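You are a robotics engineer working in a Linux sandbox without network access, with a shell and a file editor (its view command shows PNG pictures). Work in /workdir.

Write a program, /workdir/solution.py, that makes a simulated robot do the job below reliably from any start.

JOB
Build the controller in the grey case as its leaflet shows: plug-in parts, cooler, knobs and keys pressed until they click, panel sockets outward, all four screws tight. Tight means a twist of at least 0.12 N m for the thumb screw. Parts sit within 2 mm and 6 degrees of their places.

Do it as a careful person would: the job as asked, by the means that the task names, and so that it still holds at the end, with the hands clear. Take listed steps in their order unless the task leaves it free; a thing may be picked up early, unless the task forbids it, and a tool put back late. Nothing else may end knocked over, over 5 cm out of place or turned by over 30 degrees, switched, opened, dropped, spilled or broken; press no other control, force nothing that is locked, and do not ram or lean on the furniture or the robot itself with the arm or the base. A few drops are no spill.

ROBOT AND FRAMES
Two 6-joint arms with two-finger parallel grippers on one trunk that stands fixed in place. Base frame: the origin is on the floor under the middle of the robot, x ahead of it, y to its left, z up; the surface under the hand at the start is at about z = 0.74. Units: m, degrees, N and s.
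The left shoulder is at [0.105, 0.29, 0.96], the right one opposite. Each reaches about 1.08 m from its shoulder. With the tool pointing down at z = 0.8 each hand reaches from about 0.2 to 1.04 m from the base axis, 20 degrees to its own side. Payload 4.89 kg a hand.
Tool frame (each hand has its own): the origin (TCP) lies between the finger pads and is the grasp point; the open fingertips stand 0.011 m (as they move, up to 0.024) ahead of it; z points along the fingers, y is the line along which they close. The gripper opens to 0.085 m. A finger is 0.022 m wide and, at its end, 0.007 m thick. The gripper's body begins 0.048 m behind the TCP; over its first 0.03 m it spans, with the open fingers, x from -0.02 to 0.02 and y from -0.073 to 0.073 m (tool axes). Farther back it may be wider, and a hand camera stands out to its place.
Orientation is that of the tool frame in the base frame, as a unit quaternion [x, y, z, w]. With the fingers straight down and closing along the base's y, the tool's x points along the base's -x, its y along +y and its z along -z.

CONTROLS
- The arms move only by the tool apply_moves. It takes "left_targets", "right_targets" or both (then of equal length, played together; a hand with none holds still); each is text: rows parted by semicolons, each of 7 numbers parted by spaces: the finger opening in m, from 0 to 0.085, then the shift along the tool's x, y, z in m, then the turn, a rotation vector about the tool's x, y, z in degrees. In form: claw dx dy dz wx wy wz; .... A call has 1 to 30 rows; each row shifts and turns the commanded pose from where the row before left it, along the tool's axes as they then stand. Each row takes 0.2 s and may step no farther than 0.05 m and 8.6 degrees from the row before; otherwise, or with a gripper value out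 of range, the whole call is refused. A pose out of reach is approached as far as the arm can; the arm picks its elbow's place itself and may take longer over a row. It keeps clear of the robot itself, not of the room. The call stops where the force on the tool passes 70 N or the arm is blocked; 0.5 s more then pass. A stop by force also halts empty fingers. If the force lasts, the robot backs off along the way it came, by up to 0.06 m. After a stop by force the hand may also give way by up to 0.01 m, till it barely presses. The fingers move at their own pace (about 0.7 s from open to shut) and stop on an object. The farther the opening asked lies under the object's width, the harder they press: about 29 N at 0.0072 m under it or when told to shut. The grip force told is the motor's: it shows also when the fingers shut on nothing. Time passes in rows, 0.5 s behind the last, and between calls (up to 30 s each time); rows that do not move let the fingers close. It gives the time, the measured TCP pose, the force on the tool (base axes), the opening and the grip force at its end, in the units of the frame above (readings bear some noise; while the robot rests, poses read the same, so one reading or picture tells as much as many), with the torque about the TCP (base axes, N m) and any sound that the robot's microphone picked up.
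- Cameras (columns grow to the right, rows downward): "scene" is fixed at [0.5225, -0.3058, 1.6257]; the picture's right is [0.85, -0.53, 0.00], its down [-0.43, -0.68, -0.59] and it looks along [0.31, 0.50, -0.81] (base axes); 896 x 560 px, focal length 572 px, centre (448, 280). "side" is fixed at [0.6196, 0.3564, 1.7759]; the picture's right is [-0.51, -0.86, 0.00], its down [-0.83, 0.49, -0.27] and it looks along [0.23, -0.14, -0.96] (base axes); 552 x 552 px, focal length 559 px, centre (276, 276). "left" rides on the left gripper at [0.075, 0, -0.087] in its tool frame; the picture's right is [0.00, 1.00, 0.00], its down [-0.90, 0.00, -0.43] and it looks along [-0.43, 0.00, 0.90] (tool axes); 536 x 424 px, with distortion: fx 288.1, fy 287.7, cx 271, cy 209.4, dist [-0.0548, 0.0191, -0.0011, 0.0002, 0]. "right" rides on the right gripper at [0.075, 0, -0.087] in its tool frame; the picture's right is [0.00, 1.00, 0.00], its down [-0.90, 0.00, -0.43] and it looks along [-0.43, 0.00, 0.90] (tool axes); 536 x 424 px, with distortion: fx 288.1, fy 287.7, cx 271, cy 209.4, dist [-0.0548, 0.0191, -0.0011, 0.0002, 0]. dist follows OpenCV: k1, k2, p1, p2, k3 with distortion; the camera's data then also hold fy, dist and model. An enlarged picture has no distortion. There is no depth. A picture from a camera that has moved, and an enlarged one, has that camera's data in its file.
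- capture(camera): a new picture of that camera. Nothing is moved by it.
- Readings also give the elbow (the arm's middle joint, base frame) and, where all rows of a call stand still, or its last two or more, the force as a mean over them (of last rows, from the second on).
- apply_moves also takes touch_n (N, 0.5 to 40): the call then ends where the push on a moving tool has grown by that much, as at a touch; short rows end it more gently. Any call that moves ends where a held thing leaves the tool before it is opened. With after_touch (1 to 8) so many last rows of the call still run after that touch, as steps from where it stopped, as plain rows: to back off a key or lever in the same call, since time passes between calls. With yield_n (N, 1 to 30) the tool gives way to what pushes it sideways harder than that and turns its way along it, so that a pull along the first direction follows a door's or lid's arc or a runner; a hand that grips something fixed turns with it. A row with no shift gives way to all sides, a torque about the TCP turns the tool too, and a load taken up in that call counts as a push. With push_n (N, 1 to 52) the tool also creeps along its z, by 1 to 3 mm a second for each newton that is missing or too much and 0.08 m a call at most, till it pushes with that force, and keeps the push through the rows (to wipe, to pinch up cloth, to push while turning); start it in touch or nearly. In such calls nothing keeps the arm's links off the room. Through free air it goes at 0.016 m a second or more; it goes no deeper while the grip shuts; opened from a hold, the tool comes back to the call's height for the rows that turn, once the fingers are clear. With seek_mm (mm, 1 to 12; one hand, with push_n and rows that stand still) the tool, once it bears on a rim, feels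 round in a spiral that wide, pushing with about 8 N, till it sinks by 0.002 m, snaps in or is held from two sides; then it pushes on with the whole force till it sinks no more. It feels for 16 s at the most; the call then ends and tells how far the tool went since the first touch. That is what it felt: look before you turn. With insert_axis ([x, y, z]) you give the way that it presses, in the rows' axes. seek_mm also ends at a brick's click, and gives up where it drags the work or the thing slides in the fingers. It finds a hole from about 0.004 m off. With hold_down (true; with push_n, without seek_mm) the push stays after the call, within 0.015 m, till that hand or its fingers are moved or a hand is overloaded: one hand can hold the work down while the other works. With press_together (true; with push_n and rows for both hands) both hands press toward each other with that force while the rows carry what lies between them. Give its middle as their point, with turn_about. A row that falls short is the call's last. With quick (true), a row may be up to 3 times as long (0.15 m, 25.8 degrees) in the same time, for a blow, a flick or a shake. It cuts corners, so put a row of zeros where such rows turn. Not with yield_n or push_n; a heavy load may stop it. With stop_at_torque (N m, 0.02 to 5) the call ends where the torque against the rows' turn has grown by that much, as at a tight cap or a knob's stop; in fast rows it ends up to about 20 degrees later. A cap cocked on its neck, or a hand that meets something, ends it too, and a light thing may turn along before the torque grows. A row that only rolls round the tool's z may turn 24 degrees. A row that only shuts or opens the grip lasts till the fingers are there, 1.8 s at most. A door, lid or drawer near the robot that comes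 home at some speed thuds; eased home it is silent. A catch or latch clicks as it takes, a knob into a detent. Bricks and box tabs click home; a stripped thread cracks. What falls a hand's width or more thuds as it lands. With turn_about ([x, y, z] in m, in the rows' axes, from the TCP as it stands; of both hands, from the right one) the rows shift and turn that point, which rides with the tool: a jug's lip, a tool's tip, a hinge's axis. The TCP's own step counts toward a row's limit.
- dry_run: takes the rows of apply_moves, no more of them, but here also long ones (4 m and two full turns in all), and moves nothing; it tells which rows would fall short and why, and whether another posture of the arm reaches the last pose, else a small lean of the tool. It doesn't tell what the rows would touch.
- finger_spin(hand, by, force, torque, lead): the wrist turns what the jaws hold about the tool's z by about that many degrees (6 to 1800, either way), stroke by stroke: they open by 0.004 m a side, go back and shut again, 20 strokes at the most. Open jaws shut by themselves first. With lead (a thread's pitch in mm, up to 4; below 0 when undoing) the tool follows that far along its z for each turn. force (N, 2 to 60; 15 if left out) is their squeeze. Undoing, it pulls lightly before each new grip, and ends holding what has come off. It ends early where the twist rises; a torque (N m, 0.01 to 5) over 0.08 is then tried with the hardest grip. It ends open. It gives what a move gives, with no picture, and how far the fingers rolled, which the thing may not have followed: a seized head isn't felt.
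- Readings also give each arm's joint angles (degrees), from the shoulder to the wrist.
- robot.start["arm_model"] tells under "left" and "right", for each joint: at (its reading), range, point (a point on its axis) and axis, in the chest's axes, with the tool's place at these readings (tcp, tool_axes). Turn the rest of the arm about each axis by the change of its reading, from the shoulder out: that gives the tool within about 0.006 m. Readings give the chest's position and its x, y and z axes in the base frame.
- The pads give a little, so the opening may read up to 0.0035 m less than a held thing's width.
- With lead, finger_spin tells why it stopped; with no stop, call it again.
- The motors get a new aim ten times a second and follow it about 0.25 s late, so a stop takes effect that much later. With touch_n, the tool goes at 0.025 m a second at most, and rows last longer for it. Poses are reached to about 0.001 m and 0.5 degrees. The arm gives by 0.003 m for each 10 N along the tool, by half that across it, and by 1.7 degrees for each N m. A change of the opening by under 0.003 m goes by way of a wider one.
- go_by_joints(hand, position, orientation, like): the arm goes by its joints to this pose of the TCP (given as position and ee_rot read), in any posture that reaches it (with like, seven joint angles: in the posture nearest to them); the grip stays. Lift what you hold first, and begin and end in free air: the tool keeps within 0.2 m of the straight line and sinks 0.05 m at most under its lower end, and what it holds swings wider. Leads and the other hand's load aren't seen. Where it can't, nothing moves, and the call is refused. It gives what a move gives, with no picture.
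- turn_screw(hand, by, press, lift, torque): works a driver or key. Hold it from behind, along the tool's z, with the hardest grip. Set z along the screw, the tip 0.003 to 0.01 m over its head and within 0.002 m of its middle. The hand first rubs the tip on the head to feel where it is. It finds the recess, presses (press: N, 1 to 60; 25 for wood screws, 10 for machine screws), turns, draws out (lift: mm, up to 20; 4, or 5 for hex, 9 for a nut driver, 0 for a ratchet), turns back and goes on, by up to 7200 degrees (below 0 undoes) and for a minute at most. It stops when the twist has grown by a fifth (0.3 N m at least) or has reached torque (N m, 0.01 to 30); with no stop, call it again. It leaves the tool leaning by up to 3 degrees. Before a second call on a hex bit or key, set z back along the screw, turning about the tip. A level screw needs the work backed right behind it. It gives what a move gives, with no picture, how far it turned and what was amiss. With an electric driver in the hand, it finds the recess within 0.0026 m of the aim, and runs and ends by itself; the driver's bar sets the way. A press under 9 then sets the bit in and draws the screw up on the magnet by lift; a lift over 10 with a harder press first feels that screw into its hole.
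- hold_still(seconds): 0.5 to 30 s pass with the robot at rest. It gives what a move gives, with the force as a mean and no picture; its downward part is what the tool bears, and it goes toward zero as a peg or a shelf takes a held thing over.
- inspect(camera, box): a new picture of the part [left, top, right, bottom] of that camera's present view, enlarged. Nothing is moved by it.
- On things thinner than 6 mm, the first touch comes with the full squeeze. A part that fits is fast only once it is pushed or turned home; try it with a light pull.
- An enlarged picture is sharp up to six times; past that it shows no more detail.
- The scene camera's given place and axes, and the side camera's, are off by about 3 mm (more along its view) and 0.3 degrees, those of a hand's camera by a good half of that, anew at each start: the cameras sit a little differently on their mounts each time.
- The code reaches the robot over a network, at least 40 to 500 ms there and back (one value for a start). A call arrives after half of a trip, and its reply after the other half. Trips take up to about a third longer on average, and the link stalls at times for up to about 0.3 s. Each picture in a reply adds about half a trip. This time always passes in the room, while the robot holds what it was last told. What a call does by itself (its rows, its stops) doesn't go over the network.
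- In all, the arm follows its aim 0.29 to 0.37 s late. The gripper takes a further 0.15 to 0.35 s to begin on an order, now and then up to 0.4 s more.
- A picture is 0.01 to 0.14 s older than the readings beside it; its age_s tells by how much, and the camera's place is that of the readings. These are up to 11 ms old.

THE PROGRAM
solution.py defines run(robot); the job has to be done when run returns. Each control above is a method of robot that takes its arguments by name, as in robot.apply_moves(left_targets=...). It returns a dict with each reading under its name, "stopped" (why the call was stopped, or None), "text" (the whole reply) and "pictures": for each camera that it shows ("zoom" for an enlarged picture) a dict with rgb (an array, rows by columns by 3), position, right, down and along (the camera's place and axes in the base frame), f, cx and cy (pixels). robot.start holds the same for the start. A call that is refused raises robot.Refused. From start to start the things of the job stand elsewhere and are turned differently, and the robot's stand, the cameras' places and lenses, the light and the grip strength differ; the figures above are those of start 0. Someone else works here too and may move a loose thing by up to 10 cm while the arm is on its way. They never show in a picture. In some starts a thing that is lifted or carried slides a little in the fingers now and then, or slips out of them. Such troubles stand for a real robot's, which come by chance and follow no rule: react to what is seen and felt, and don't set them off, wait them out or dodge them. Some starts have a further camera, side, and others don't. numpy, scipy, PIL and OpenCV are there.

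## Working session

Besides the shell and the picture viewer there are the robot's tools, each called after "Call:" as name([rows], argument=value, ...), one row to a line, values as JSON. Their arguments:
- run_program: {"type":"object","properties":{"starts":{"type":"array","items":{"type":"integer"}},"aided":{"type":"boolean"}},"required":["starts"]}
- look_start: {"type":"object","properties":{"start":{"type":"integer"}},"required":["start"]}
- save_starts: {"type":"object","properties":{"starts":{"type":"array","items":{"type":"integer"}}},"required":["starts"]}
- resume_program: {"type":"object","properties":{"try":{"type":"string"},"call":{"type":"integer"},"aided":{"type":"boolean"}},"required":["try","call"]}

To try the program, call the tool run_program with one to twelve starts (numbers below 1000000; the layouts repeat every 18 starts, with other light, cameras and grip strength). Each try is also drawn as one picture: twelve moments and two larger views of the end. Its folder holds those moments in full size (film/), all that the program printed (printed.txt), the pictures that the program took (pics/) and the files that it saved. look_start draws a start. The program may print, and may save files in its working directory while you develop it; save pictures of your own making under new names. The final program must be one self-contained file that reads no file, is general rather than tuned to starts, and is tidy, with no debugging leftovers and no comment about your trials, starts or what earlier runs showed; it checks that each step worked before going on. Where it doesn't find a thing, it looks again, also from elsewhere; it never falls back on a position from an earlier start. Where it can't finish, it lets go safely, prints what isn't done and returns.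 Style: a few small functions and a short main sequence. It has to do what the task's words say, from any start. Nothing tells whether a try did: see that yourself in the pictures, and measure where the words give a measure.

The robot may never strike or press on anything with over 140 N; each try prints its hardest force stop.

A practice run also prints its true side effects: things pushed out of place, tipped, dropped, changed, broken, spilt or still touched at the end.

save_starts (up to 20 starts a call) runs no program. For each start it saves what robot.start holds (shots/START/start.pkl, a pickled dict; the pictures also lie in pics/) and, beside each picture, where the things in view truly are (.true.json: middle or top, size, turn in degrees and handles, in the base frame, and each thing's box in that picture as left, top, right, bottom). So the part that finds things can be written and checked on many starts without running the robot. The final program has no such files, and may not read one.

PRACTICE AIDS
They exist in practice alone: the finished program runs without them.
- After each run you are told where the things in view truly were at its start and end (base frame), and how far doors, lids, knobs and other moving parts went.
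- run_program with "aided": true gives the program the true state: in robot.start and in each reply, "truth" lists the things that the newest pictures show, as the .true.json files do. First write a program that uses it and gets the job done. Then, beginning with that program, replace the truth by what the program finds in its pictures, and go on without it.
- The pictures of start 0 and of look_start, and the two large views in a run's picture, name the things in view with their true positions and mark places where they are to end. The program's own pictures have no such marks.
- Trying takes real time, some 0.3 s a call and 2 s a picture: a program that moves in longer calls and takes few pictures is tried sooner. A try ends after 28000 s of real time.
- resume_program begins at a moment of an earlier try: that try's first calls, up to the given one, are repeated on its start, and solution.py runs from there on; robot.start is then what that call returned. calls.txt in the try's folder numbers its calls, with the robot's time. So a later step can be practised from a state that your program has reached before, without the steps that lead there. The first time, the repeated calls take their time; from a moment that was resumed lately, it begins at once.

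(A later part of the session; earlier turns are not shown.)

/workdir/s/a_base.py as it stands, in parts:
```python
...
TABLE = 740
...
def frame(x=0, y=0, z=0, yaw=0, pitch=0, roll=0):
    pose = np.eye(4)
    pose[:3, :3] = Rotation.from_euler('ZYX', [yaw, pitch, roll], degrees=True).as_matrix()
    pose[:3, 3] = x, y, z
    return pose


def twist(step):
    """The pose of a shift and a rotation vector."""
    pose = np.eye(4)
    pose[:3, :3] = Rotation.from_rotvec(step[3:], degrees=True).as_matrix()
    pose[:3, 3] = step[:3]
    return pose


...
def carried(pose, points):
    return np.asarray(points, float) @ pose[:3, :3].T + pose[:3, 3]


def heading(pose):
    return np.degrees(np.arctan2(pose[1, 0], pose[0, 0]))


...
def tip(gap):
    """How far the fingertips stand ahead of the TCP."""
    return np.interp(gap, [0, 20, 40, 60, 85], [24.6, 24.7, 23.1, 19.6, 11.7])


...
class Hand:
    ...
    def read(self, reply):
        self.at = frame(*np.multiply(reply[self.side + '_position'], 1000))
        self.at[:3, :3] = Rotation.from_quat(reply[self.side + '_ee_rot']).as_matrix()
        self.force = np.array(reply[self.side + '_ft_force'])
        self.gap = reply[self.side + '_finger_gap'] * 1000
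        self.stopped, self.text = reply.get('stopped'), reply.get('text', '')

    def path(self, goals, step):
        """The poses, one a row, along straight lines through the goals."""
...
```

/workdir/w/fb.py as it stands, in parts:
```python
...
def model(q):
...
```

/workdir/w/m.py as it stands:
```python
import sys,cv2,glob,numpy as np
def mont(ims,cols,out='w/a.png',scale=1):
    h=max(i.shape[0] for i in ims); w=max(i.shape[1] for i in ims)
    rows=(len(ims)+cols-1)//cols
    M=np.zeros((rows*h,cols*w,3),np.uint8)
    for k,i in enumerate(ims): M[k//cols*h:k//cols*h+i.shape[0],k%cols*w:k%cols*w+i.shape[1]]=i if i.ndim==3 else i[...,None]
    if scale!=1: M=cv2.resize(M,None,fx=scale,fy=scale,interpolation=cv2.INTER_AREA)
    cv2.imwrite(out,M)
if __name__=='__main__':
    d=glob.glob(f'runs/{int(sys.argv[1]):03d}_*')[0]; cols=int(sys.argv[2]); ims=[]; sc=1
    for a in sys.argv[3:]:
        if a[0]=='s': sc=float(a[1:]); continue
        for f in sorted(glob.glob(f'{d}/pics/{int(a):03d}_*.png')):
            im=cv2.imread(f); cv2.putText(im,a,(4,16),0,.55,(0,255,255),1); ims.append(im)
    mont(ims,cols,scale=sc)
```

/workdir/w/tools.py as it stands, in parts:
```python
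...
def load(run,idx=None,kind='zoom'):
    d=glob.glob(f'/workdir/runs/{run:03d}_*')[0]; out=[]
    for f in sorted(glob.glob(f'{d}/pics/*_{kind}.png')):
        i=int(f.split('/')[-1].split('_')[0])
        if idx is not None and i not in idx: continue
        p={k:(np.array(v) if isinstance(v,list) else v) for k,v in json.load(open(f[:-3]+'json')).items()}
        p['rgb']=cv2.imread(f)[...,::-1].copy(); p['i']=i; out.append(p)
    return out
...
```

```bash
cd /workdir; cat > s/b_shape.py <<'E'


# ---------------------------------------------------------------- shapes

@dataclass
class Shape:
    """Samples on a thing's edges, and boxes (images of the unit cube) that hide what lies behind them.

    A sample is a point, the edge's direction there, and +1 or -1 where the left of it is known to be
    the brighter or the darker side.
    """
    edges: np.ndarray = field(default_factory=lambda: np.zeros((0, 7)))
    boxes: np.ndarray = field(default_factory=lambda: np.zeros((0, 4, 4)))

    def __add__(self, other):
        return Shape(np.r_[self.edges, other.edges], np.r_[self.boxes, other.boxes])

    def at(self, pose):
        edges = np.c_[carried(pose, self.edges[:, :3]), self.edges[:, 3:6] @ pose[:3, :3].T, self.edges[:, 6]]
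        return Shape(edges, pose @ self.boxes)

    def hides(self, points, eye):
        if not len(self.boxes):
            return np.zeros(len(points), bool)
        back = inv(self.boxes)
        ray = (eye - points) / norm(eye - points, axis=1)[:, None]
        start = np.einsum('bij,nj->nbi', back[:, :3, :3], points) + back[:, :3, 3]
        way = np.einsum('bij,nj->nbi', back[:, :3, :3], ray) + 1e-12
        a, b = (-0.5 - start) / way, (0.5 - start) / way
        return (np.maximum(a, b).min(2) > np.maximum(np.minimum(a, b).max(2), 0) + 0.6).any(1)


def join(shapes):
    return sum(shapes, Shape())


def line(a, b, bright=0):
    a, b = np.array(a, float), np.array(b, float)
    n = int(np.sqrt(norm(b - a)) * 1.5) + 1
    along = (np.arange(n)[:, None] + 1) / (n + 1)
    return Shape(np.c_[a + (b - a) * along, np.tile([*(b - a) / norm(b - a), bright], (n, 1))])


def corners(x, y, z, width, depth):
    return [(x + i * width / 2, y + j * depth / 2, z) for i, j in ((-1, -1), (1, -1), (1, 1), (-1, 1))]


def rim(x, y, z, width, depth, bright=0):
    c = corners(x, y, z, width, depth)
    return join(line(c[i - 1], c[i], bright) for i in range(4))


def circle(x, y, z, radius, bright=0):
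    n = int(8 + 2.5 * radius)
    c, s = np.cos(np.arange(n) * 2 * np.pi / n), np.sin(np.arange(n) * 2 * np.pi / n)
    return Shape(np.c_[x + radius * c, y + radius * s, np.full(n, z), -s, c, np.zeros(n), np.full(n, bright)])


def solid(x, y, width, depth, bottom, top):
    return Shape(boxes=(frame(x, y, (bottom + top) / 2) @ np.diag([width, depth, top - bottom, 1]))[None])


def block(x, y, width, depth, bottom, top):
    posts = join(line(c, (*c[:2], top)) for c in corners(x, y, bottom, width, depth))
    return rim(x, y, top, width, depth) + rim(x, y, bottom, width, depth) + posts + solid(x, y, width, depth, bottom, top)


def gripper(gap):
    end = tip(gap)
    pads = join(solid(0, side * (gap / 2 + 3.5), 24, 8, end - 40, end + 1) +
                solid(0, side * (gap / 2 + 7), 24, 15, end - 45, end - 5) for side in (1, -1))
    return pads + solid(0, 0, 36, 150, -140, end - 42)
E
cat > s/d_see.py <<'E'


# ---------------------------------------------------------------- seeing

MOUNT = np.array([[0, -0.9027, -0.4302, 75], [1, 0, 0, 0], [0, -0.4302, 0.9027, -87], [0, 0, 0, 1]])
FLAT = np.array([10, 10, 0, 0, 0, 5])


class Picture:
    """One undistorted picture of the hand's camera."""

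    def __init__(self, data, gap):
        self.image = cv2.GaussianBlur(np.asarray(data['rgb'], np.float32), (0, 0), 0.8)
        self.pose = frame(*np.multiply(data['position'], 1000))
        self.pose[:3, :3] = Rotation.from_matrix(np.transpose([data['right'], data['down'], data['along']])).as_matrix()
        self.focal, self.centre = data['f'], np.array([data['cx'], data['cy']]) - 0.5
        self.tool = self.pose @ inv(MOUNT)
        self.fingers = gripper(gap).at(self.tool)

    def project(self, points, error):
        """Pixels of the points; error holds the mount's shift and turn and the focal length's excess in per cent."""
        seen = carried(inv(self.pose @ twist(error[:6])), points)
        return seen[:, :2] / np.maximum(seen[:, 2:], 1) * self.focal * (1 + error[6] / 100) + self.centre

    def shows(self, points, error, around):
        pixels = self.project(points, error)
        inside = ((pixels > 5) & (pixels < np.array(self.image.shape[1::-1]) - 6)).all(1)
        inside[inside] = ~(around + self.fingers).hides(points[inside], self.pose[:3, 3])
        return inside

    def sample(self, pixels):
        return cv2.remap(self.image, pixels.astype(np.float32), None, cv2.INTER_LINEAR, borderMode=cv2.BORDER_REPLICATE)


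def profiles(picture, shape, pose, error, around, span):
    """For the visible samples: the contrast across the edge at each half pixel up to span away, and how far
    the edge moves across itself with each of the pose's six and the camera's seven numbers."""
    placed = shape.at(pose)
    edges = shape.edges[picture.shows(placed.edges[:, :3], error, around + placed)]
    if not len(edges):
        return np.zeros((0, 4 * span + 1)), np.zeros((0, 13))

    def project(points, step):
        return picture.project(carried(pose @ twist(step[:6]), points), error + step[6:])

    pixels = project(edges[:, :3], np.zeros(13))
    along = project(edges[:, :3] + 0.1 * edges[:, 3:6], np.zeros(13)) - pixels
    along /= norm(along, axis=1)[:, None]
    across = np.c_[along[:, 1], -along[:, 0]]
    rates = np.transpose([((project(edges[:, :3], step) - pixels) * across).sum(1) * 100 for step in np.eye(13) / 100])
    offsets = np.arange(-2 * span - 1, 2 * span + 2)[:, None] / 2
    colour = sum(picture.sample((pixels + k * along)[:, None] + offsets * across[:, None]) for k in (-2, 0, 2)) / 3
    change = colour[:, 2:] - colour[:, :-2]
    return norm(change, axis=2) * (edges[:, 6:] * change.sum(2) >= 0), rates


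def peaks(contrast):
    """The offset in pixels and the height of each profile's peak, near ones preferred."""
    n, rows = contrast.shape[1], np.arange(len(contrast))
    inner = contrast[:, 1:-1]
    is_peak = (inner >= contrast[:, :-2]) & (inner >= contrast[:, 2:])
    k = (np.sqrt(inner) * is_peak * np.exp(-np.linspace(-1, 1, n - 2) ** 2)).argmax(1) + 1
    a, b, c = contrast[rows, k - 1], contrast[rows, k], contrast[rows, k + 1]
    shift = np.clip((a - c) / np.minimum(a - 2 * b + c, -1e-6), -1, 1) / 2
    return (k + shift - n // 2) / 2, b * is_peak[rows, k - 1]


def best_step(contrast, rates, reach, free):
    """Tries a grid of steps that move the edges by up to reach pixels; gives the one that meets most contrast."""
    gains = np.percentile(abs(rates[:, free]), 90, axis=0)
    grid = np.zeros((21 ** len(free), 13))
    grid[:, free] = np.array(list(itertools.product(np.linspace(-reach, reach, 21), repeat=len(free)))) / gains
    strength = cv2.GaussianBlur(np.sqrt(np.minimum(contrast, 25)), (0, 0), reach / 6, sigmaY=0.01)
    n = contrast.shape[1]
    k = np.clip(np.rint(2 * grid @ rates.T).astype(int) + n // 2, 0, n - 1)
    return grid[strength[np.arange(len(rates)), k].sum(1).argmax()]


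def fit(pictures, shape, pose, error, around=Shape(), doubt=FLAT, reach=0, spans=(5, 3, 3, 3)):
    """Lays the shape's edges on the pictures, after a search of up to reach pixels.

    doubt holds the spread of the pose's six numbers and, to calibrate, of the camera's seven.
    Gives the pose, the camera's error and the share of the visible samples that lie on an edge.
    """
    doubt = np.r_[doubt, np.zeros(13 - len(doubt))]
    total, share = np.zeros(13), 0
    for i, span in enumerate([2 * reach] * (reach > 0) + list(spans)):
        found = [profiles(p, shape, pose, error, around, span) for p in pictures]
        contrast, rates = (np.concatenate(part) for part in zip(*found))
        if len(rates) < 12:
            return pose, error, 0
        if reach and i == 0:
            step = best_step(contrast, rates, reach, [k for k in np.argsort(-doubt[:6])[:3] if doubt[k]])
        else:
            offset, height = peaks(contrast)
            step, scaled = np.zeros(13), rates * doubt
            for _ in range(6):
                weight = np.clip(height / 6 - 0.3, 0, 1) / (1 + ((offset - rates @ step) * 5 / span) ** 2)
                normal = scaled.T * weight
                step = doubt * np.linalg.solve(normal @ scaled + np.eye(13), normal @ offset - total / (doubt + 1e-9))
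            share = np.mean((abs(offset - rates @ step) < 1) & (height > 3))
        pose, error, total = pose @ twist(step[:6]), error + step[6:], total + step
    return pose, error, share
E
cat > s/c_model.py <<'E'


# ---------------------------------------------------------------- the things

QUARTERS = list(itertools.product((1, -1), repeat=2))
SHAFTS = [(-54, 51.3), (-17, 47.3), (17, 47.3), (54, 51.3)]
SOCKETS = [(-56, 32, 29.6), (54, 32, 21.6), (-56, -4, 19.6)]

BOARD = (rim(0, 0, 0, 164, 104) + solid(0, 0, 164, 104, -1.6, 0) +
         rim(0, -6, 15, 29.1, 18.9) + solid(0, -6, 29.4, 19.4, 0, 14.8) + rim(52, -5, 2, 17.4, 17.4) +
         join(circle(s * 75, s * 45, 0, 4.26, 1) + circle(s * 75, s * 45, 0, 2.4, -1) +
              rim(s * 16, 31, 7.2, 8.1, 33.6, 1) + solid(s * 16, 31, 8, 33.6, 0, 7.2) for s in (1, -1)) +
         join(rim(x, y, 7.2, w, 13.6) + rim(x, y, 0, w, 13.6) + solid(x, y, w, 13.6, 0, 7.2) for x, y, w in SOCKETS) +
         join(circle(x, -36, top, 1.33) + solid(x, -36, 9, 9, 0, top - 7) +
              rim(x, -36, 8, 12.8, 12.8) + solid(x, -36, 12.8, 12.8, 0, 8) for x, top in SHAFTS))

CASE = (solid(0, 0, 200, 148, 0, 5) + rim(89.6, 0, 19.3, 12.6, 46.2) + solid(84.3, 0, 2, 46, 0, 19.3) +
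        join(line((s * 100, -74, 48), (s * 100, 74, 48)) + line((s * 96, -54, 48), (s * 96, 54, 48)) +
             line((-84, s * 74, 5), (84, s * 74, 5)) + solid(s * 98, 0, 4, 148, 0, 48) for s in (1, -1)) +
        join(circle(s * 92, t * 60, 48, 2.4, -1) + circle(s * 75, t * 45, 10.5, 4.9) + solid(s * 92, t * 64, 16, 20, 0, 48) +
             line((s * 84, t * 54, 48), (s * 84, t * 67, 48)) + line((s * 84, t * 54, 48), (s * 96, t * 54, 48)) +
             line((s * 84, t * 74, 48), (s * 100, t * 74, 48)) + line((s * 84, t * 67.1, 48), (s * 96, t * 67.1, 48)) +
             line((s * 84, t * 74, 5), (s * 84, t * 74, 48)) for s, t in QUARTERS))
E
cat > w/off.py <<'E'
import glob,json,sys,os,time
sys.path.insert(0,'/workdir/w')
for _f in sorted(glob.glob('/workdir/s/[a-e]_*.py')): exec(open(_f).read())
from m import mont
np.set_printoptions(precision=2,suppress=True,linewidth=200)
def pics(d,gaps=None):
    out=[]
    for i,f in enumerate(sorted(glob.glob(d+'/*_zoom.png'))):
        data=json.load(open(f[:-3]+'json')); data['rgb']=cv2.imread(f)[...,::-1]
        p=Picture(data,gaps(i) if gaps else 0); p.raw=data['rgb'][...,::-1].copy(); p.name=os.path.basename(f)[:3]; out.append(p)
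    return out
def true(s,name,z=TABLE):
    t=[x for x in json.load(open(f'/workdir/shots/{s%18}/pics/000_side.true.json'))['things'] if x['name']==name][0]
    return frame(t['centre'][0]*1e3,t['centre'][1]*1e3,z,t['yaw'])
def draw(p,shape,pose,error,around=Shape(),im=None):
    im=p.raw.copy() if im is None else im; S=shape.at(pose); k=p.shows(S.edges[:,:3],error,around+S)
    if not k.any(): return im
    c,_=profiles(p,shape,pose,error,around,3); o,h=peaks(c)
    for u,oo,hh in zip(p.project(S.edges[k,:3],error),o,h): cv2.circle(im,(int(u[0]*8),int(u[1]*8)),9,(0,255,0) if abs(oo)<1 and hh>3 else (0,0,255),-1,cv2.LINE_AA,3)
    return im
def xyz(T): return np.r_[T[:3,3],heading(T)]
G13=lambda i:0 if i<9 else 36
CAL=np.array([10,10,3,0,0,5,2,2,2,.3,.3,.3,.6])
E
cat > w/o1.py <<'E'
from off import *
import pickle
out={}; ims=[]
for s in (6,12,1,4,10,17):
    P=pics(f'/workdir/w/keep/013_start{s}',G13); t=time.time()
    B,err,q=fit(P[5:9],BOARD,true(s,'main board',755.6),np.zeros(7),doubt=CAL,spans=(10,7,5,3,3,3))
    print(s,xyz(B),err,round(q,2),round(time.time()-t,2)); out[s]=err
    for p in P[5:9]:
        b,_,q=fit([p],BOARD,B@frame(3,-2,0,1.5),err,reach=14); print('    ',xyz(b)-xyz(B),round(q,2))
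    K,_,q=fit(P[13:15],CASE,true(s,'controller case'),err,doubt=[10,10,3,0,0,5]); print('  case',xyz(K),round(q,2))
    for p in P[13:15]:
        b,_,q=fit([p],CASE,frame(z=740-K[2,3])@K@frame(3,-2,0,1.5),err,reach=14); print('    ',xyz(b)-xyz(K),round(q,2))
    ims+=[draw(P[6],BOARD,B,err),draw(P[13],CASE,K,err)]
pickle.dump(out,open('/workdir/w/err13.pkl','wb'))
mont(ims,4,'/workdir/w/a.png',.8)
E
cd w; python3 o1.py
```

```text
6 [663.92 395.25 755.32 -82.53] [-0.38  1.57  1.82  0.15 -0.34 -0.03 -0.23] 0.96 0.22
     [-0.09 -0.01  0.   -0.06] 0.97
     [0.01 0.04 0.   0.01] 0.98
     [ 0.09 -0.01  0.    0.01] 0.94
     [-0.04 -0.07  0.   -0.02] 0.96
  case [897.57 177.77 739.46 -65.07] 0.97
     [-0.18 -0.03  0.54 -0.01] 0.93
     [-0.03  0.01  0.54  0.  ] 0.93
12 [673.83 378.67 756.18 -83.76] [ 0.1  -0.01  1.67 -0.03 -0.05  0.02 -0.14] 0.97 0.23
     [ 0.01  0.    0.   -0.01] 0.96
     [ 0.   -0.01  0.    0.  ] 0.98
     [-0.04 -0.    0.    0.02] 0.94
     [0.02 0.02 0.   0.01] 0.99
  case [863.44 181.01 740.06 -82.74] 0.93
     [-0.07  0.09 -0.06  0.04] 0.96
     [ 0.24 -0.1  -0.06  0.06] 0.95
1 [ 700.84  453.62  756.62 -101.72] [ 0.88  1.06  1.68 -0.   -0.15  0.27 -0.04] 0.96 0.4
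     [-0.02  0.07  0.   -0.01] 0.96
     [ 0.03 -0.04  0.    0.01] 0.96
     [-0.07  0.08  0.    0.01] 0.94
     [ 0.07 -0.07  0.   -0.02] 0.96
  case [807.88 202.84 740.83 -74.11] 0.93
     [ 0.24 -0.03 -0.83  0.02] 0.86
     [ 0.17  0.05 -0.83  0.04] 0.71
4 [668.65 447.05 755.81 -78.22] [ 0.76 -0.63 -0.38 -0.13  0.05  0.04  0.06] 0.94 0.41
     [0.03 0.   0.   0.  ] 0.97
     [ 0.01 -0.04  0.   -0.01] 0.94
     [-0.1   0.02  0.    0.01] 0.93
     [0.07 0.05 0.   0.02] 0.93
  case [815.31 203.9  739.98 -95.46] 0.92
     [ 0.03 -0.1   0.02 -0.03] 0.96
     [-0.11  0.14  0.02 -0.03] 0.88
10 [ 688.49  387.67  755.99 -110.36] [ 0.89 -0.01  0.67 -0.36 -0.25  0.24  0.09] 0.94 0.25
     [-0.17  0.06  0.   -0.07] 0.97
     [0.08 0.01 0.   0.01] 0.96
     [-0.    0.1   0.   -0.02] 0.95
     [ 0.08 -0.19  0.   -0.02] 0.96
  case [885.56 190.1  739.92 -78.26] 0.91
     [-0.09 -0.09  0.08  0.02] 0.9
     [ 0.01  0.08  0.08 -0.01] 0.9
17 [710.48 426.88 755.88 -78.26] [-0.11  0.35 -0.94 -0.03 -0.1  -0.11 -0.12] 0.97 0.3
     [0.04 0.01 0.   0.01] 0.98
     [-0.02 -0.01  0.    0.01] 0.97
     [ 0.03 -0.01  0.   -0.  ] 0.97
     [-0.04  0.02  0.   -0.05] 0.96
  case [ 850.12  181.3   739.93 -112.44] 0.95
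     [ 0.02  0.04  0.07 -0.01] 0.96
     [-0.09 -0.01  0.07 -0.02] 0.93
```

View /workdir/w/a.png

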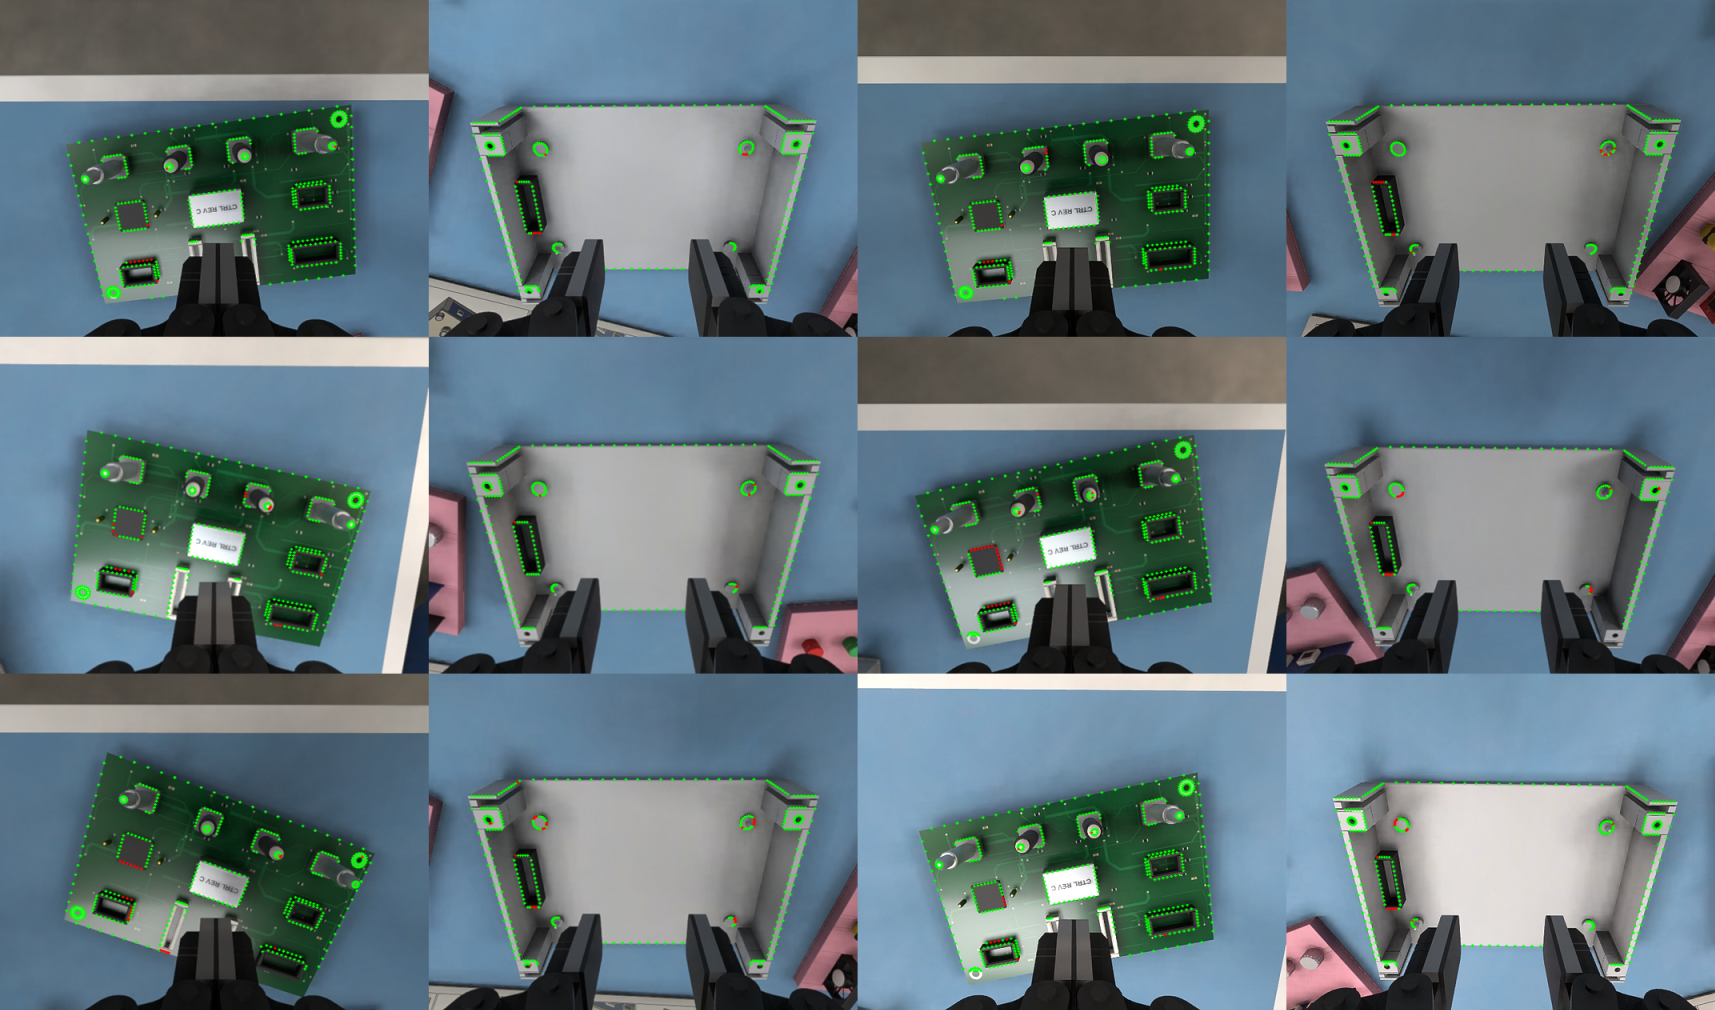

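```bash
cd /workdir/w; cat > o2.py <<'E'
from off import *
import pickle
ERR=pickle.load(open('/workdir/w/err13.pkl','rb'))
DZ={6:-.55,12:.2,1:.8,4:0,10:0,17:0}
def pfit(P,model,par,err,fixed=(),spans=(14,10,7,5,3,3)):
    names=[k for k in par if k not in fixed]; x=np.array([par[k] for k in names],float); x0=x.copy()
    class A(dict): __getattr__=dict.__getitem__
    ev=lambda x:model(A({**par,**dict(zip(names,x))}))
    for span in spans:
        S=ev(x); D=[]
        for e in np.eye(len(x)):
            for h in(1e-3,-1e-3):
                s=ev(x+e*h)
                if len(s.edges)==len(S.edges): break
            D.append((s.edges[:,:3]-S.edges[:,:3])/h)
        D=np.array(D); J=[];O=[];H=[]
        for p in P:
            k=p.shows(S.edges[:,:3],err,S)
            if not k.any(): continue
            c,r=profiles(p,S,np.eye(4),err,Shape(),span); o,h=peaks(c)
            J.append(np.einsum('nj,pnj->np',r[:,:3],D[:,k])); O.append(o); H.append(h)
        J,O,H=map(np.concatenate,(J,O,H)); st=np.zeros(len(x))
        for _ in range(8):
            w=np.clip(H/6-.3,0,1)/(1+((O-J@st)*5/span)**2); N=J.T*w
            st=np.linalg.solve(N@J+.02*np.eye(len(x)),N@O-.02*(x-x0))
        x=x+st
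    return dict(zip(names,x)),ev(x),np.mean(abs(O-J@st)<1)
def table(R):
    for k in R[0]:
        v=np.array([r[k] for r in R]); print(f'{k}={np.median(v):.2f}({np.std(v):.2f})',end=' ')
    print()
if __name__=='__main__':
  R=[];R2=[];R3=[];ims=[]
  for s in ERR:
    P=pics(f'/workdir/w/keep/013_start{s}',G13); err=ERR[s]; Z=740+DZ[s]
    T=xyz(true(s,'power brick'))
    def left(q):
        S=rim(q.px,q.py,q.pz,q.pw,q.ph)+block(q.rx,q.ry,q.rw,q.rh,14,q.rz)+rim(q.rx,q.ry,q.rz,q.lw,q.lh,1)
        S+=block(0,0,q.bw,q.bh,14,q.bz)+rim(0,0,q.bz,q.blw,q.blh,1)
        S+=block(q.c0,q.cy,q.ct,q.cl,14,q.cz)+block(q.c1,q.cy,q.ct,q.cl,14,q.cz)+block(q.fx,q.fy,q.fw,q.fl,14,q.fz)
        S+=circle(q.k0,q.ky,q.kz,q.kr)+circle(q.k1,q.ky,q.kz,q.kr)+solid(48,0,29,15,14,38)
        for i in range(6): S+=rim(q.ox+(i-2.5)/5*(q.ow-q.of),q.oy,q.oz,q.of,q.oh,1)
        for t in(1,-1): S+=circle(q.ox+t*q.ed,q.oy,q.ez,q.er)+circle(q.ox+t*q.ed,q.oy,q.ez,q.ei,-1)
        S+=solid(q.ox,q.oy,22,22,14,q.oz-.5)
        return S.at(frame(q.X,q.Y,Z,q.yaw))
    r,S,q=pfit(P[9:13]+P[:2],left,dict(X=T[0],Y=T[1],yaw=T[3],px=0,py=-2,pz=13,pw=134,ph=162,rx=-48,ry=0,rw=16,rh=21,rz=36.3,lw=10,lh=6,bw=32,bh=20,bz=32.3,blw=24,blh=13,c0=-48,c1=0,cy=54,ct=2.4,cl=36,cz=35.1,fx=48,fy=54,fw=10,fl=40,fz=43,k0=14,k1=52,ky=-58,kz=26,kr=7.2,ox=-38,oy=-58,ow=22,of=1.1,oz=35.1,oh=22,ed=16,ez=17.4,er=4.5,ei=1.76),err,spans=(10,7,5,3,3)); R.append(r); print(s,q)
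    if s in(6,17): ims+=[draw(p,S,np.eye(4),err) for p in P[9:13]]
    T=xyz(true(s,'controller cover'))
    def cover(q):
        S=rim(0,0,q.z,200,148)+rim(0,q.by,q.bz,q.gw,q.gh,1)+rim(0,q.by,q.z,q.bw,q.bh,-1)+rim(0,q.by,q.bz,q.bw,q.bh,-1)+solid(0,q.by,q.bw-.5,q.bh-.5,0,q.bz-.3)
        S+=join(circle(a*92,b*60,q.z,q.hr,-1) for a,b in QUARTERS)+join(circle(x,-36,q.z,q.kr,-1) for x,_ in SHAFTS)
        return S.at(frame(q.X,q.Y,Z,q.yaw))
    r,S,q=pfit(P[3:5]+P[2:3],cover,dict(X=T[0],Y=T[1],yaw=T[3],z=18,by=14,bz=34,gw=66,gh=24,bw=78,bh=34,hr=2.6,kr=5.27),err); R2.append(r)
    if s in(6,17): ims+=[draw(p,S,np.eye(4),err) for p in P[3:5]]
    T=xyz(true(s,'input panel'))
    def right(q):
        S=rim(0,q.py,13,q.pw,q.ph)+join(circle(q[f's{i}'],q.sy,25.3,q.sr) for i in range(4))+join(circle(q[f'k{i}'],q.sy,30.3,q.kr,1) for i in range(2))
        for y in(q.p0,q.p1): S+=rim(0,y,45,187,2.5)+solid(0,y,187,2.5,0,45)
        return S.at(frame(q.X,q.Y,Z,q.yaw))
    r,S,q=pfit(P[15:16]+P[1:3]+P[4:5],right,dict(X=T[0],Y=T[1],yaw=T[3],py=-7,pw=210,ph=134,s0=-87,s1=-53,s2=-19,s3=15,sy=-50,sr=7.5,k0=51,k1=88,kr=7,p0=0,p1=43.5),err,fixed=['sy'],spans=(7,5,3,3)); R3.append(r)
    if s in(6,17): ims+=[draw(p,S,np.eye(4),err) for p in (P[15],P[1])]
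  table(R);table(R2);table(R3)
  mont(ims,4,'/workdir/w/a.png',.8)
E
python3 o2.py
```

```text
6 0.8028549382716049
12 0.8180076628352491
1 0.6710843373493975
4 0.7567796610169492
10 0.6157517899761337
17 0.7657545605306799
X=896.14(18.36) Y=444.60(20.28) yaw=-90.83(14.17) px=2.24(2.79) py=-4.25(4.73) pz=5.07(8.80) pw=141.89(3.26) ph=180.37(3.53) rx=-47.73(0.13) ry=0.02(0.05) rw=15.20(0.14) rh=20.43(0.12) rz=37.05(0.36) lw=9.96(0.02) lh=5.95(0.04) bw=31.51(0.10) bh=19.42(0.19) bz=32.61(0.34) blw=23.86(0.07) blh=12.91(0.05) c0=-47.84(0.25) c1=0.05(0.07) cy=53.94(0.23) ct=2.36(0.25) cl=35.59(0.16) cz=35.28(0.63) fx=46.77(0.26) fy=52.11(0.27) fw=9.40(0.16) fl=38.38(0.15) fz=46.17(0.42) k0=13.93(0.14) k1=51.96(0.19) ky=-57.90(0.10) kz=26.39(0.18) kr=7.26(0.05) ox=-38.11(0.38) oy=-57.85(0.15) ow=21.87(0.19) of=1.31(0.07) oz=34.92(1.21) oh=21.45(1.04) ed=16.15(0.46) ez=17.31(0.17) er=4.60(0.06) ei=1.64(0.05) 
X=698.20(23.22) Y=-79.17(14.99) yaw=-84.72(11.52) z=18.22(0.10) by=11.97(0.13) bz=34.19(0.25) gw=70.01(0.08) gh=25.96(0.13) bw=83.05(0.15) bh=38.88(0.30) hr=2.43(0.05) kr=5.15(0.05) 
X=916.11(17.34) Y=-89.41(25.31) yaw=-90.26(8.68) py=-9.65(0.34) pw=210.52(0.83) ph=140.37(0.67) s0=-87.17(0.43) s1=-53.21(0.46) s2=-19.30(0.41) s3=14.71(0.43) sr=7.39(0.05) k0=50.70(0.40) k1=87.60(0.37) kr=6.75(0.07) p0=1.17(0.87) p1=40.38(0.21) 
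```

View /workdir/w/a.png

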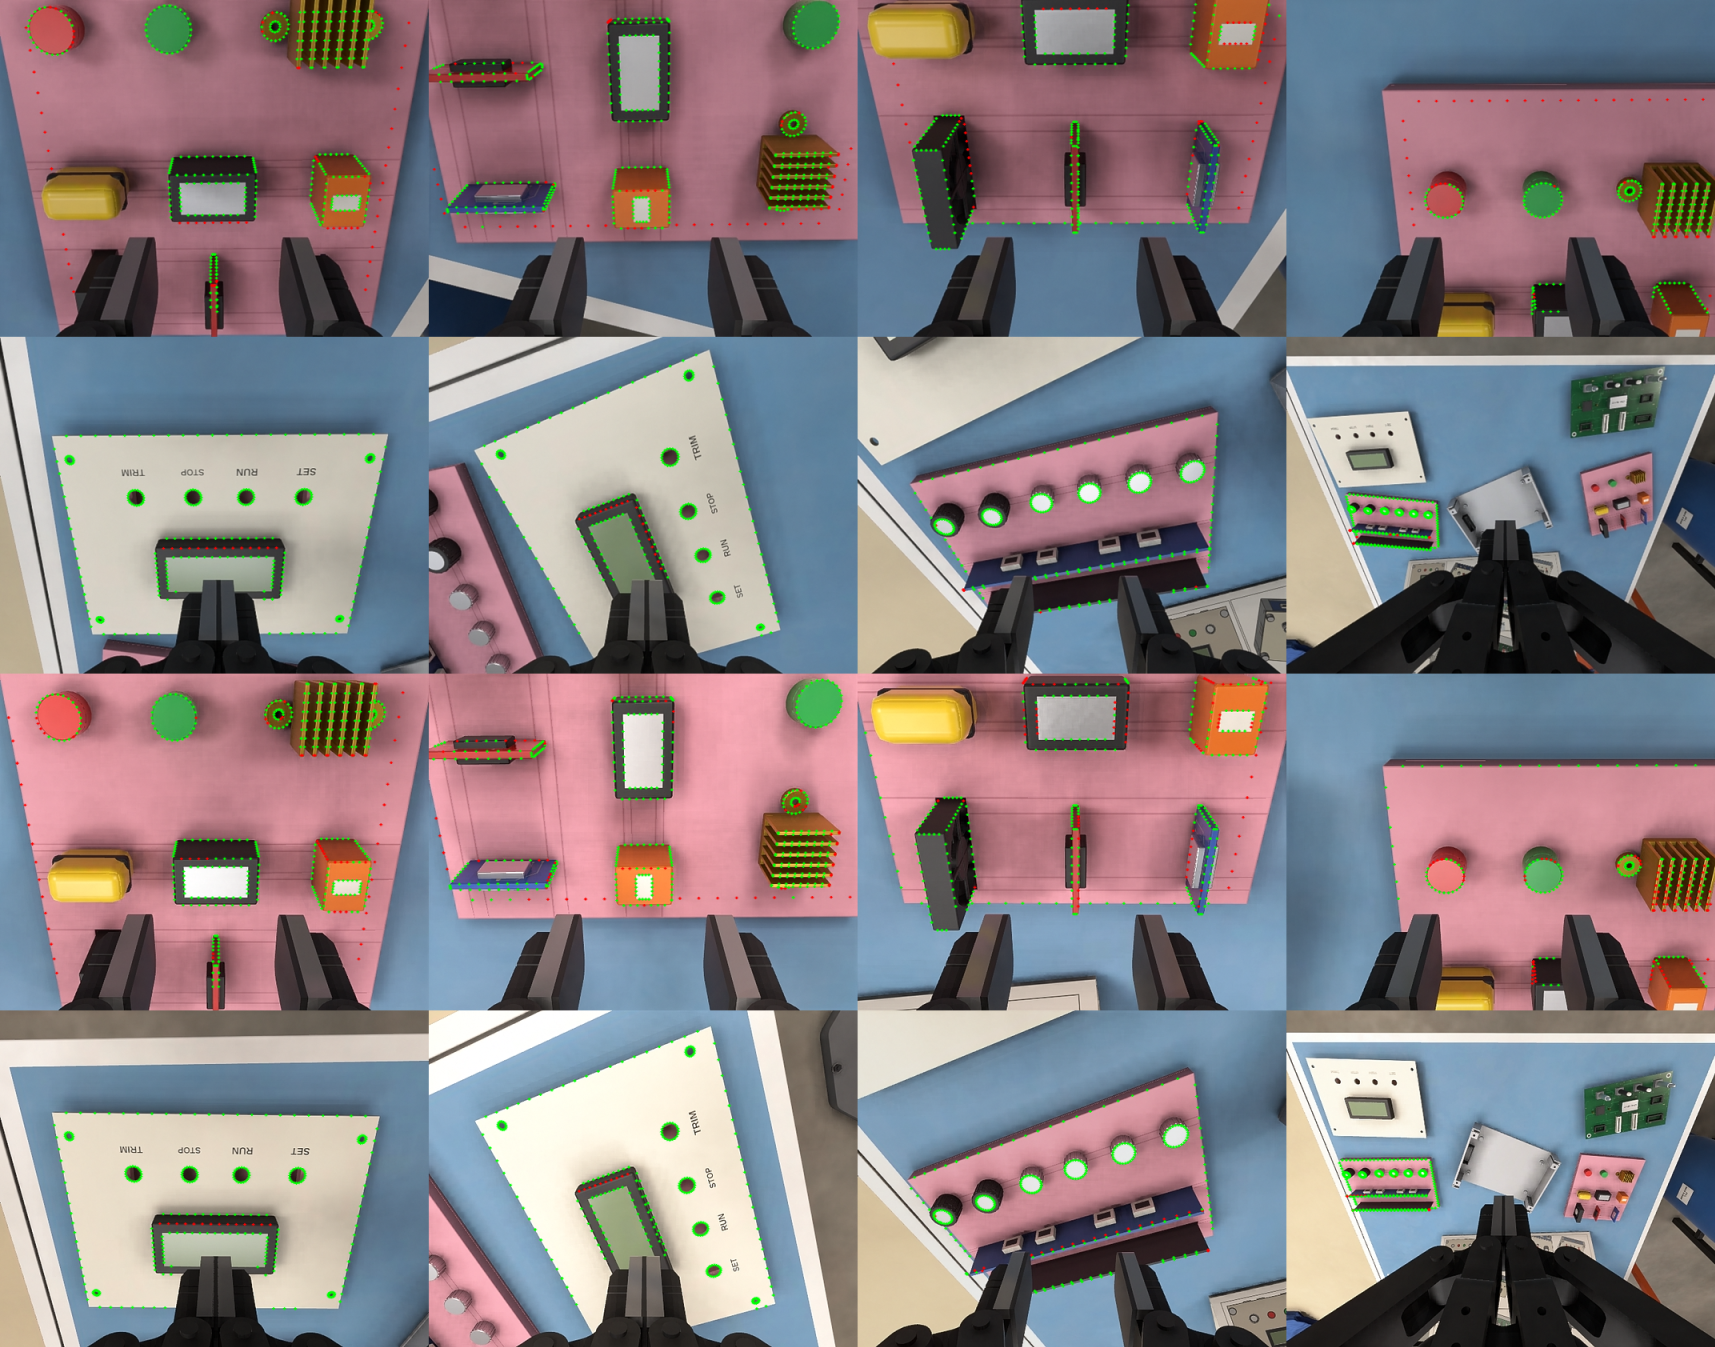

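```bash
cd /workdir/w; sed -i 's/px=0,py=-2,pz=13,pw=134,ph=162/px=0,py=-7,pz=13,pw=146,ph=174/; s/err,spans=(10,7,5,3,3)); R.append/err,fixed=["pz"],spans=(14,10,7,5,3,3)); R.append/' o2.py; python3 o2.py | grep px= | cut -c1-200
cat > o3.py <<'E'
from off import *
def plan(pictures,error,z,res=2):
    x,y=np.meshgrid(np.arange(500,1100,res),np.arange(-300,700,res)); pts=np.c_[x.ravel(),y.ravel(),np.full(x.size,z)]
    out=np.zeros((len(pts),3),np.float32); best=np.full(len(pts),1e9)
    for p in pictures:
        d=norm(pts-p.pose[:3,3],axis=1); k=p.shows(pts,error,Shape())&(d<best)
        out[k]=p.sample(p.project(pts,error).reshape(*x.shape,2)).reshape(-1,3)[k]; best[k]=d[k]
    return out.reshape(*x.shape,3)
ims=[]
for s in (6,12,1,4,10,17):
    P=pics(f'/workdir/w/keep/013_start{s}',G13); t=time.time(); im=plan(P[:3],np.zeros(7),758); print(time.time()-t)
    ims.append(im[...,::-1].astype(np.uint8))
    for n,o in(('controller case',(0,0)),('controller case',(0,-130)),('main board',(-30,10)),('controller cover',(-70,10)),('controller cover',(0,-6)),('power brick',(0,-30)),('input panel',(0,-25))):
        q=carried(true(s,n),[*o,0]); print(n[-5:],im[int((q[1]+300)/2),int((q[0]-500)/2)].astype(int),end=' ')
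    print()
mont(ims,6,'/workdir/w/a.png',.95)
E
python3 o3.py
```

```text
X=896.14(18.36) Y=444.60(20.28) yaw=-90.82(14.16) px=0.07(0.11) py=-7.69(0.18) pw=150.13(0.13) ph=179.91(0.17) rx=-47.73(0.14) ry=-0.01(0.05) rw=15.19(0.13) rh=20.43(0.12) rz=37.05(0.36) lw=9.96(0.02)
1.1643693447113037
 case [172 174 176]  case [105 142 170] board [31 61 40] cover [221 215 202] cover [72 70 65] brick [167 115 128] panel [180 125 140] 
0.6925556659698486
 case [163 163 159]  case [ 98 129 152] board [41 73 49] cover [200 193 175] cover [53 51 48] brick [176 120 129] panel [173 118 128] 
0.7085702419281006
 case [189 189 188]  case [112 145 174] board [45 83 57] cover [214 208 192] cover [62 61 57] brick [204 140 151] panel [181 125 138] 
0.867253303527832
 case [149 149 149]  case [ 86 114 138] board [35 72 46] cover [191 186 173] cover [42 41 40] brick [181 122 133] panel [165 113 126] 
0.9181351661682129
 case [164 163 161]  case [ 96 127 151] board [68 90 72] cover [188 181 166] cover [51 49 45] brick [191 130 140] panel [165 111 122] 
0.8235564231872559
 case [217 212 209]  case [129 163 192] board [60 89 66] cover [254 254 245] cover [76 68 62] brick [204 138 147] panel [243 167 178] 
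```

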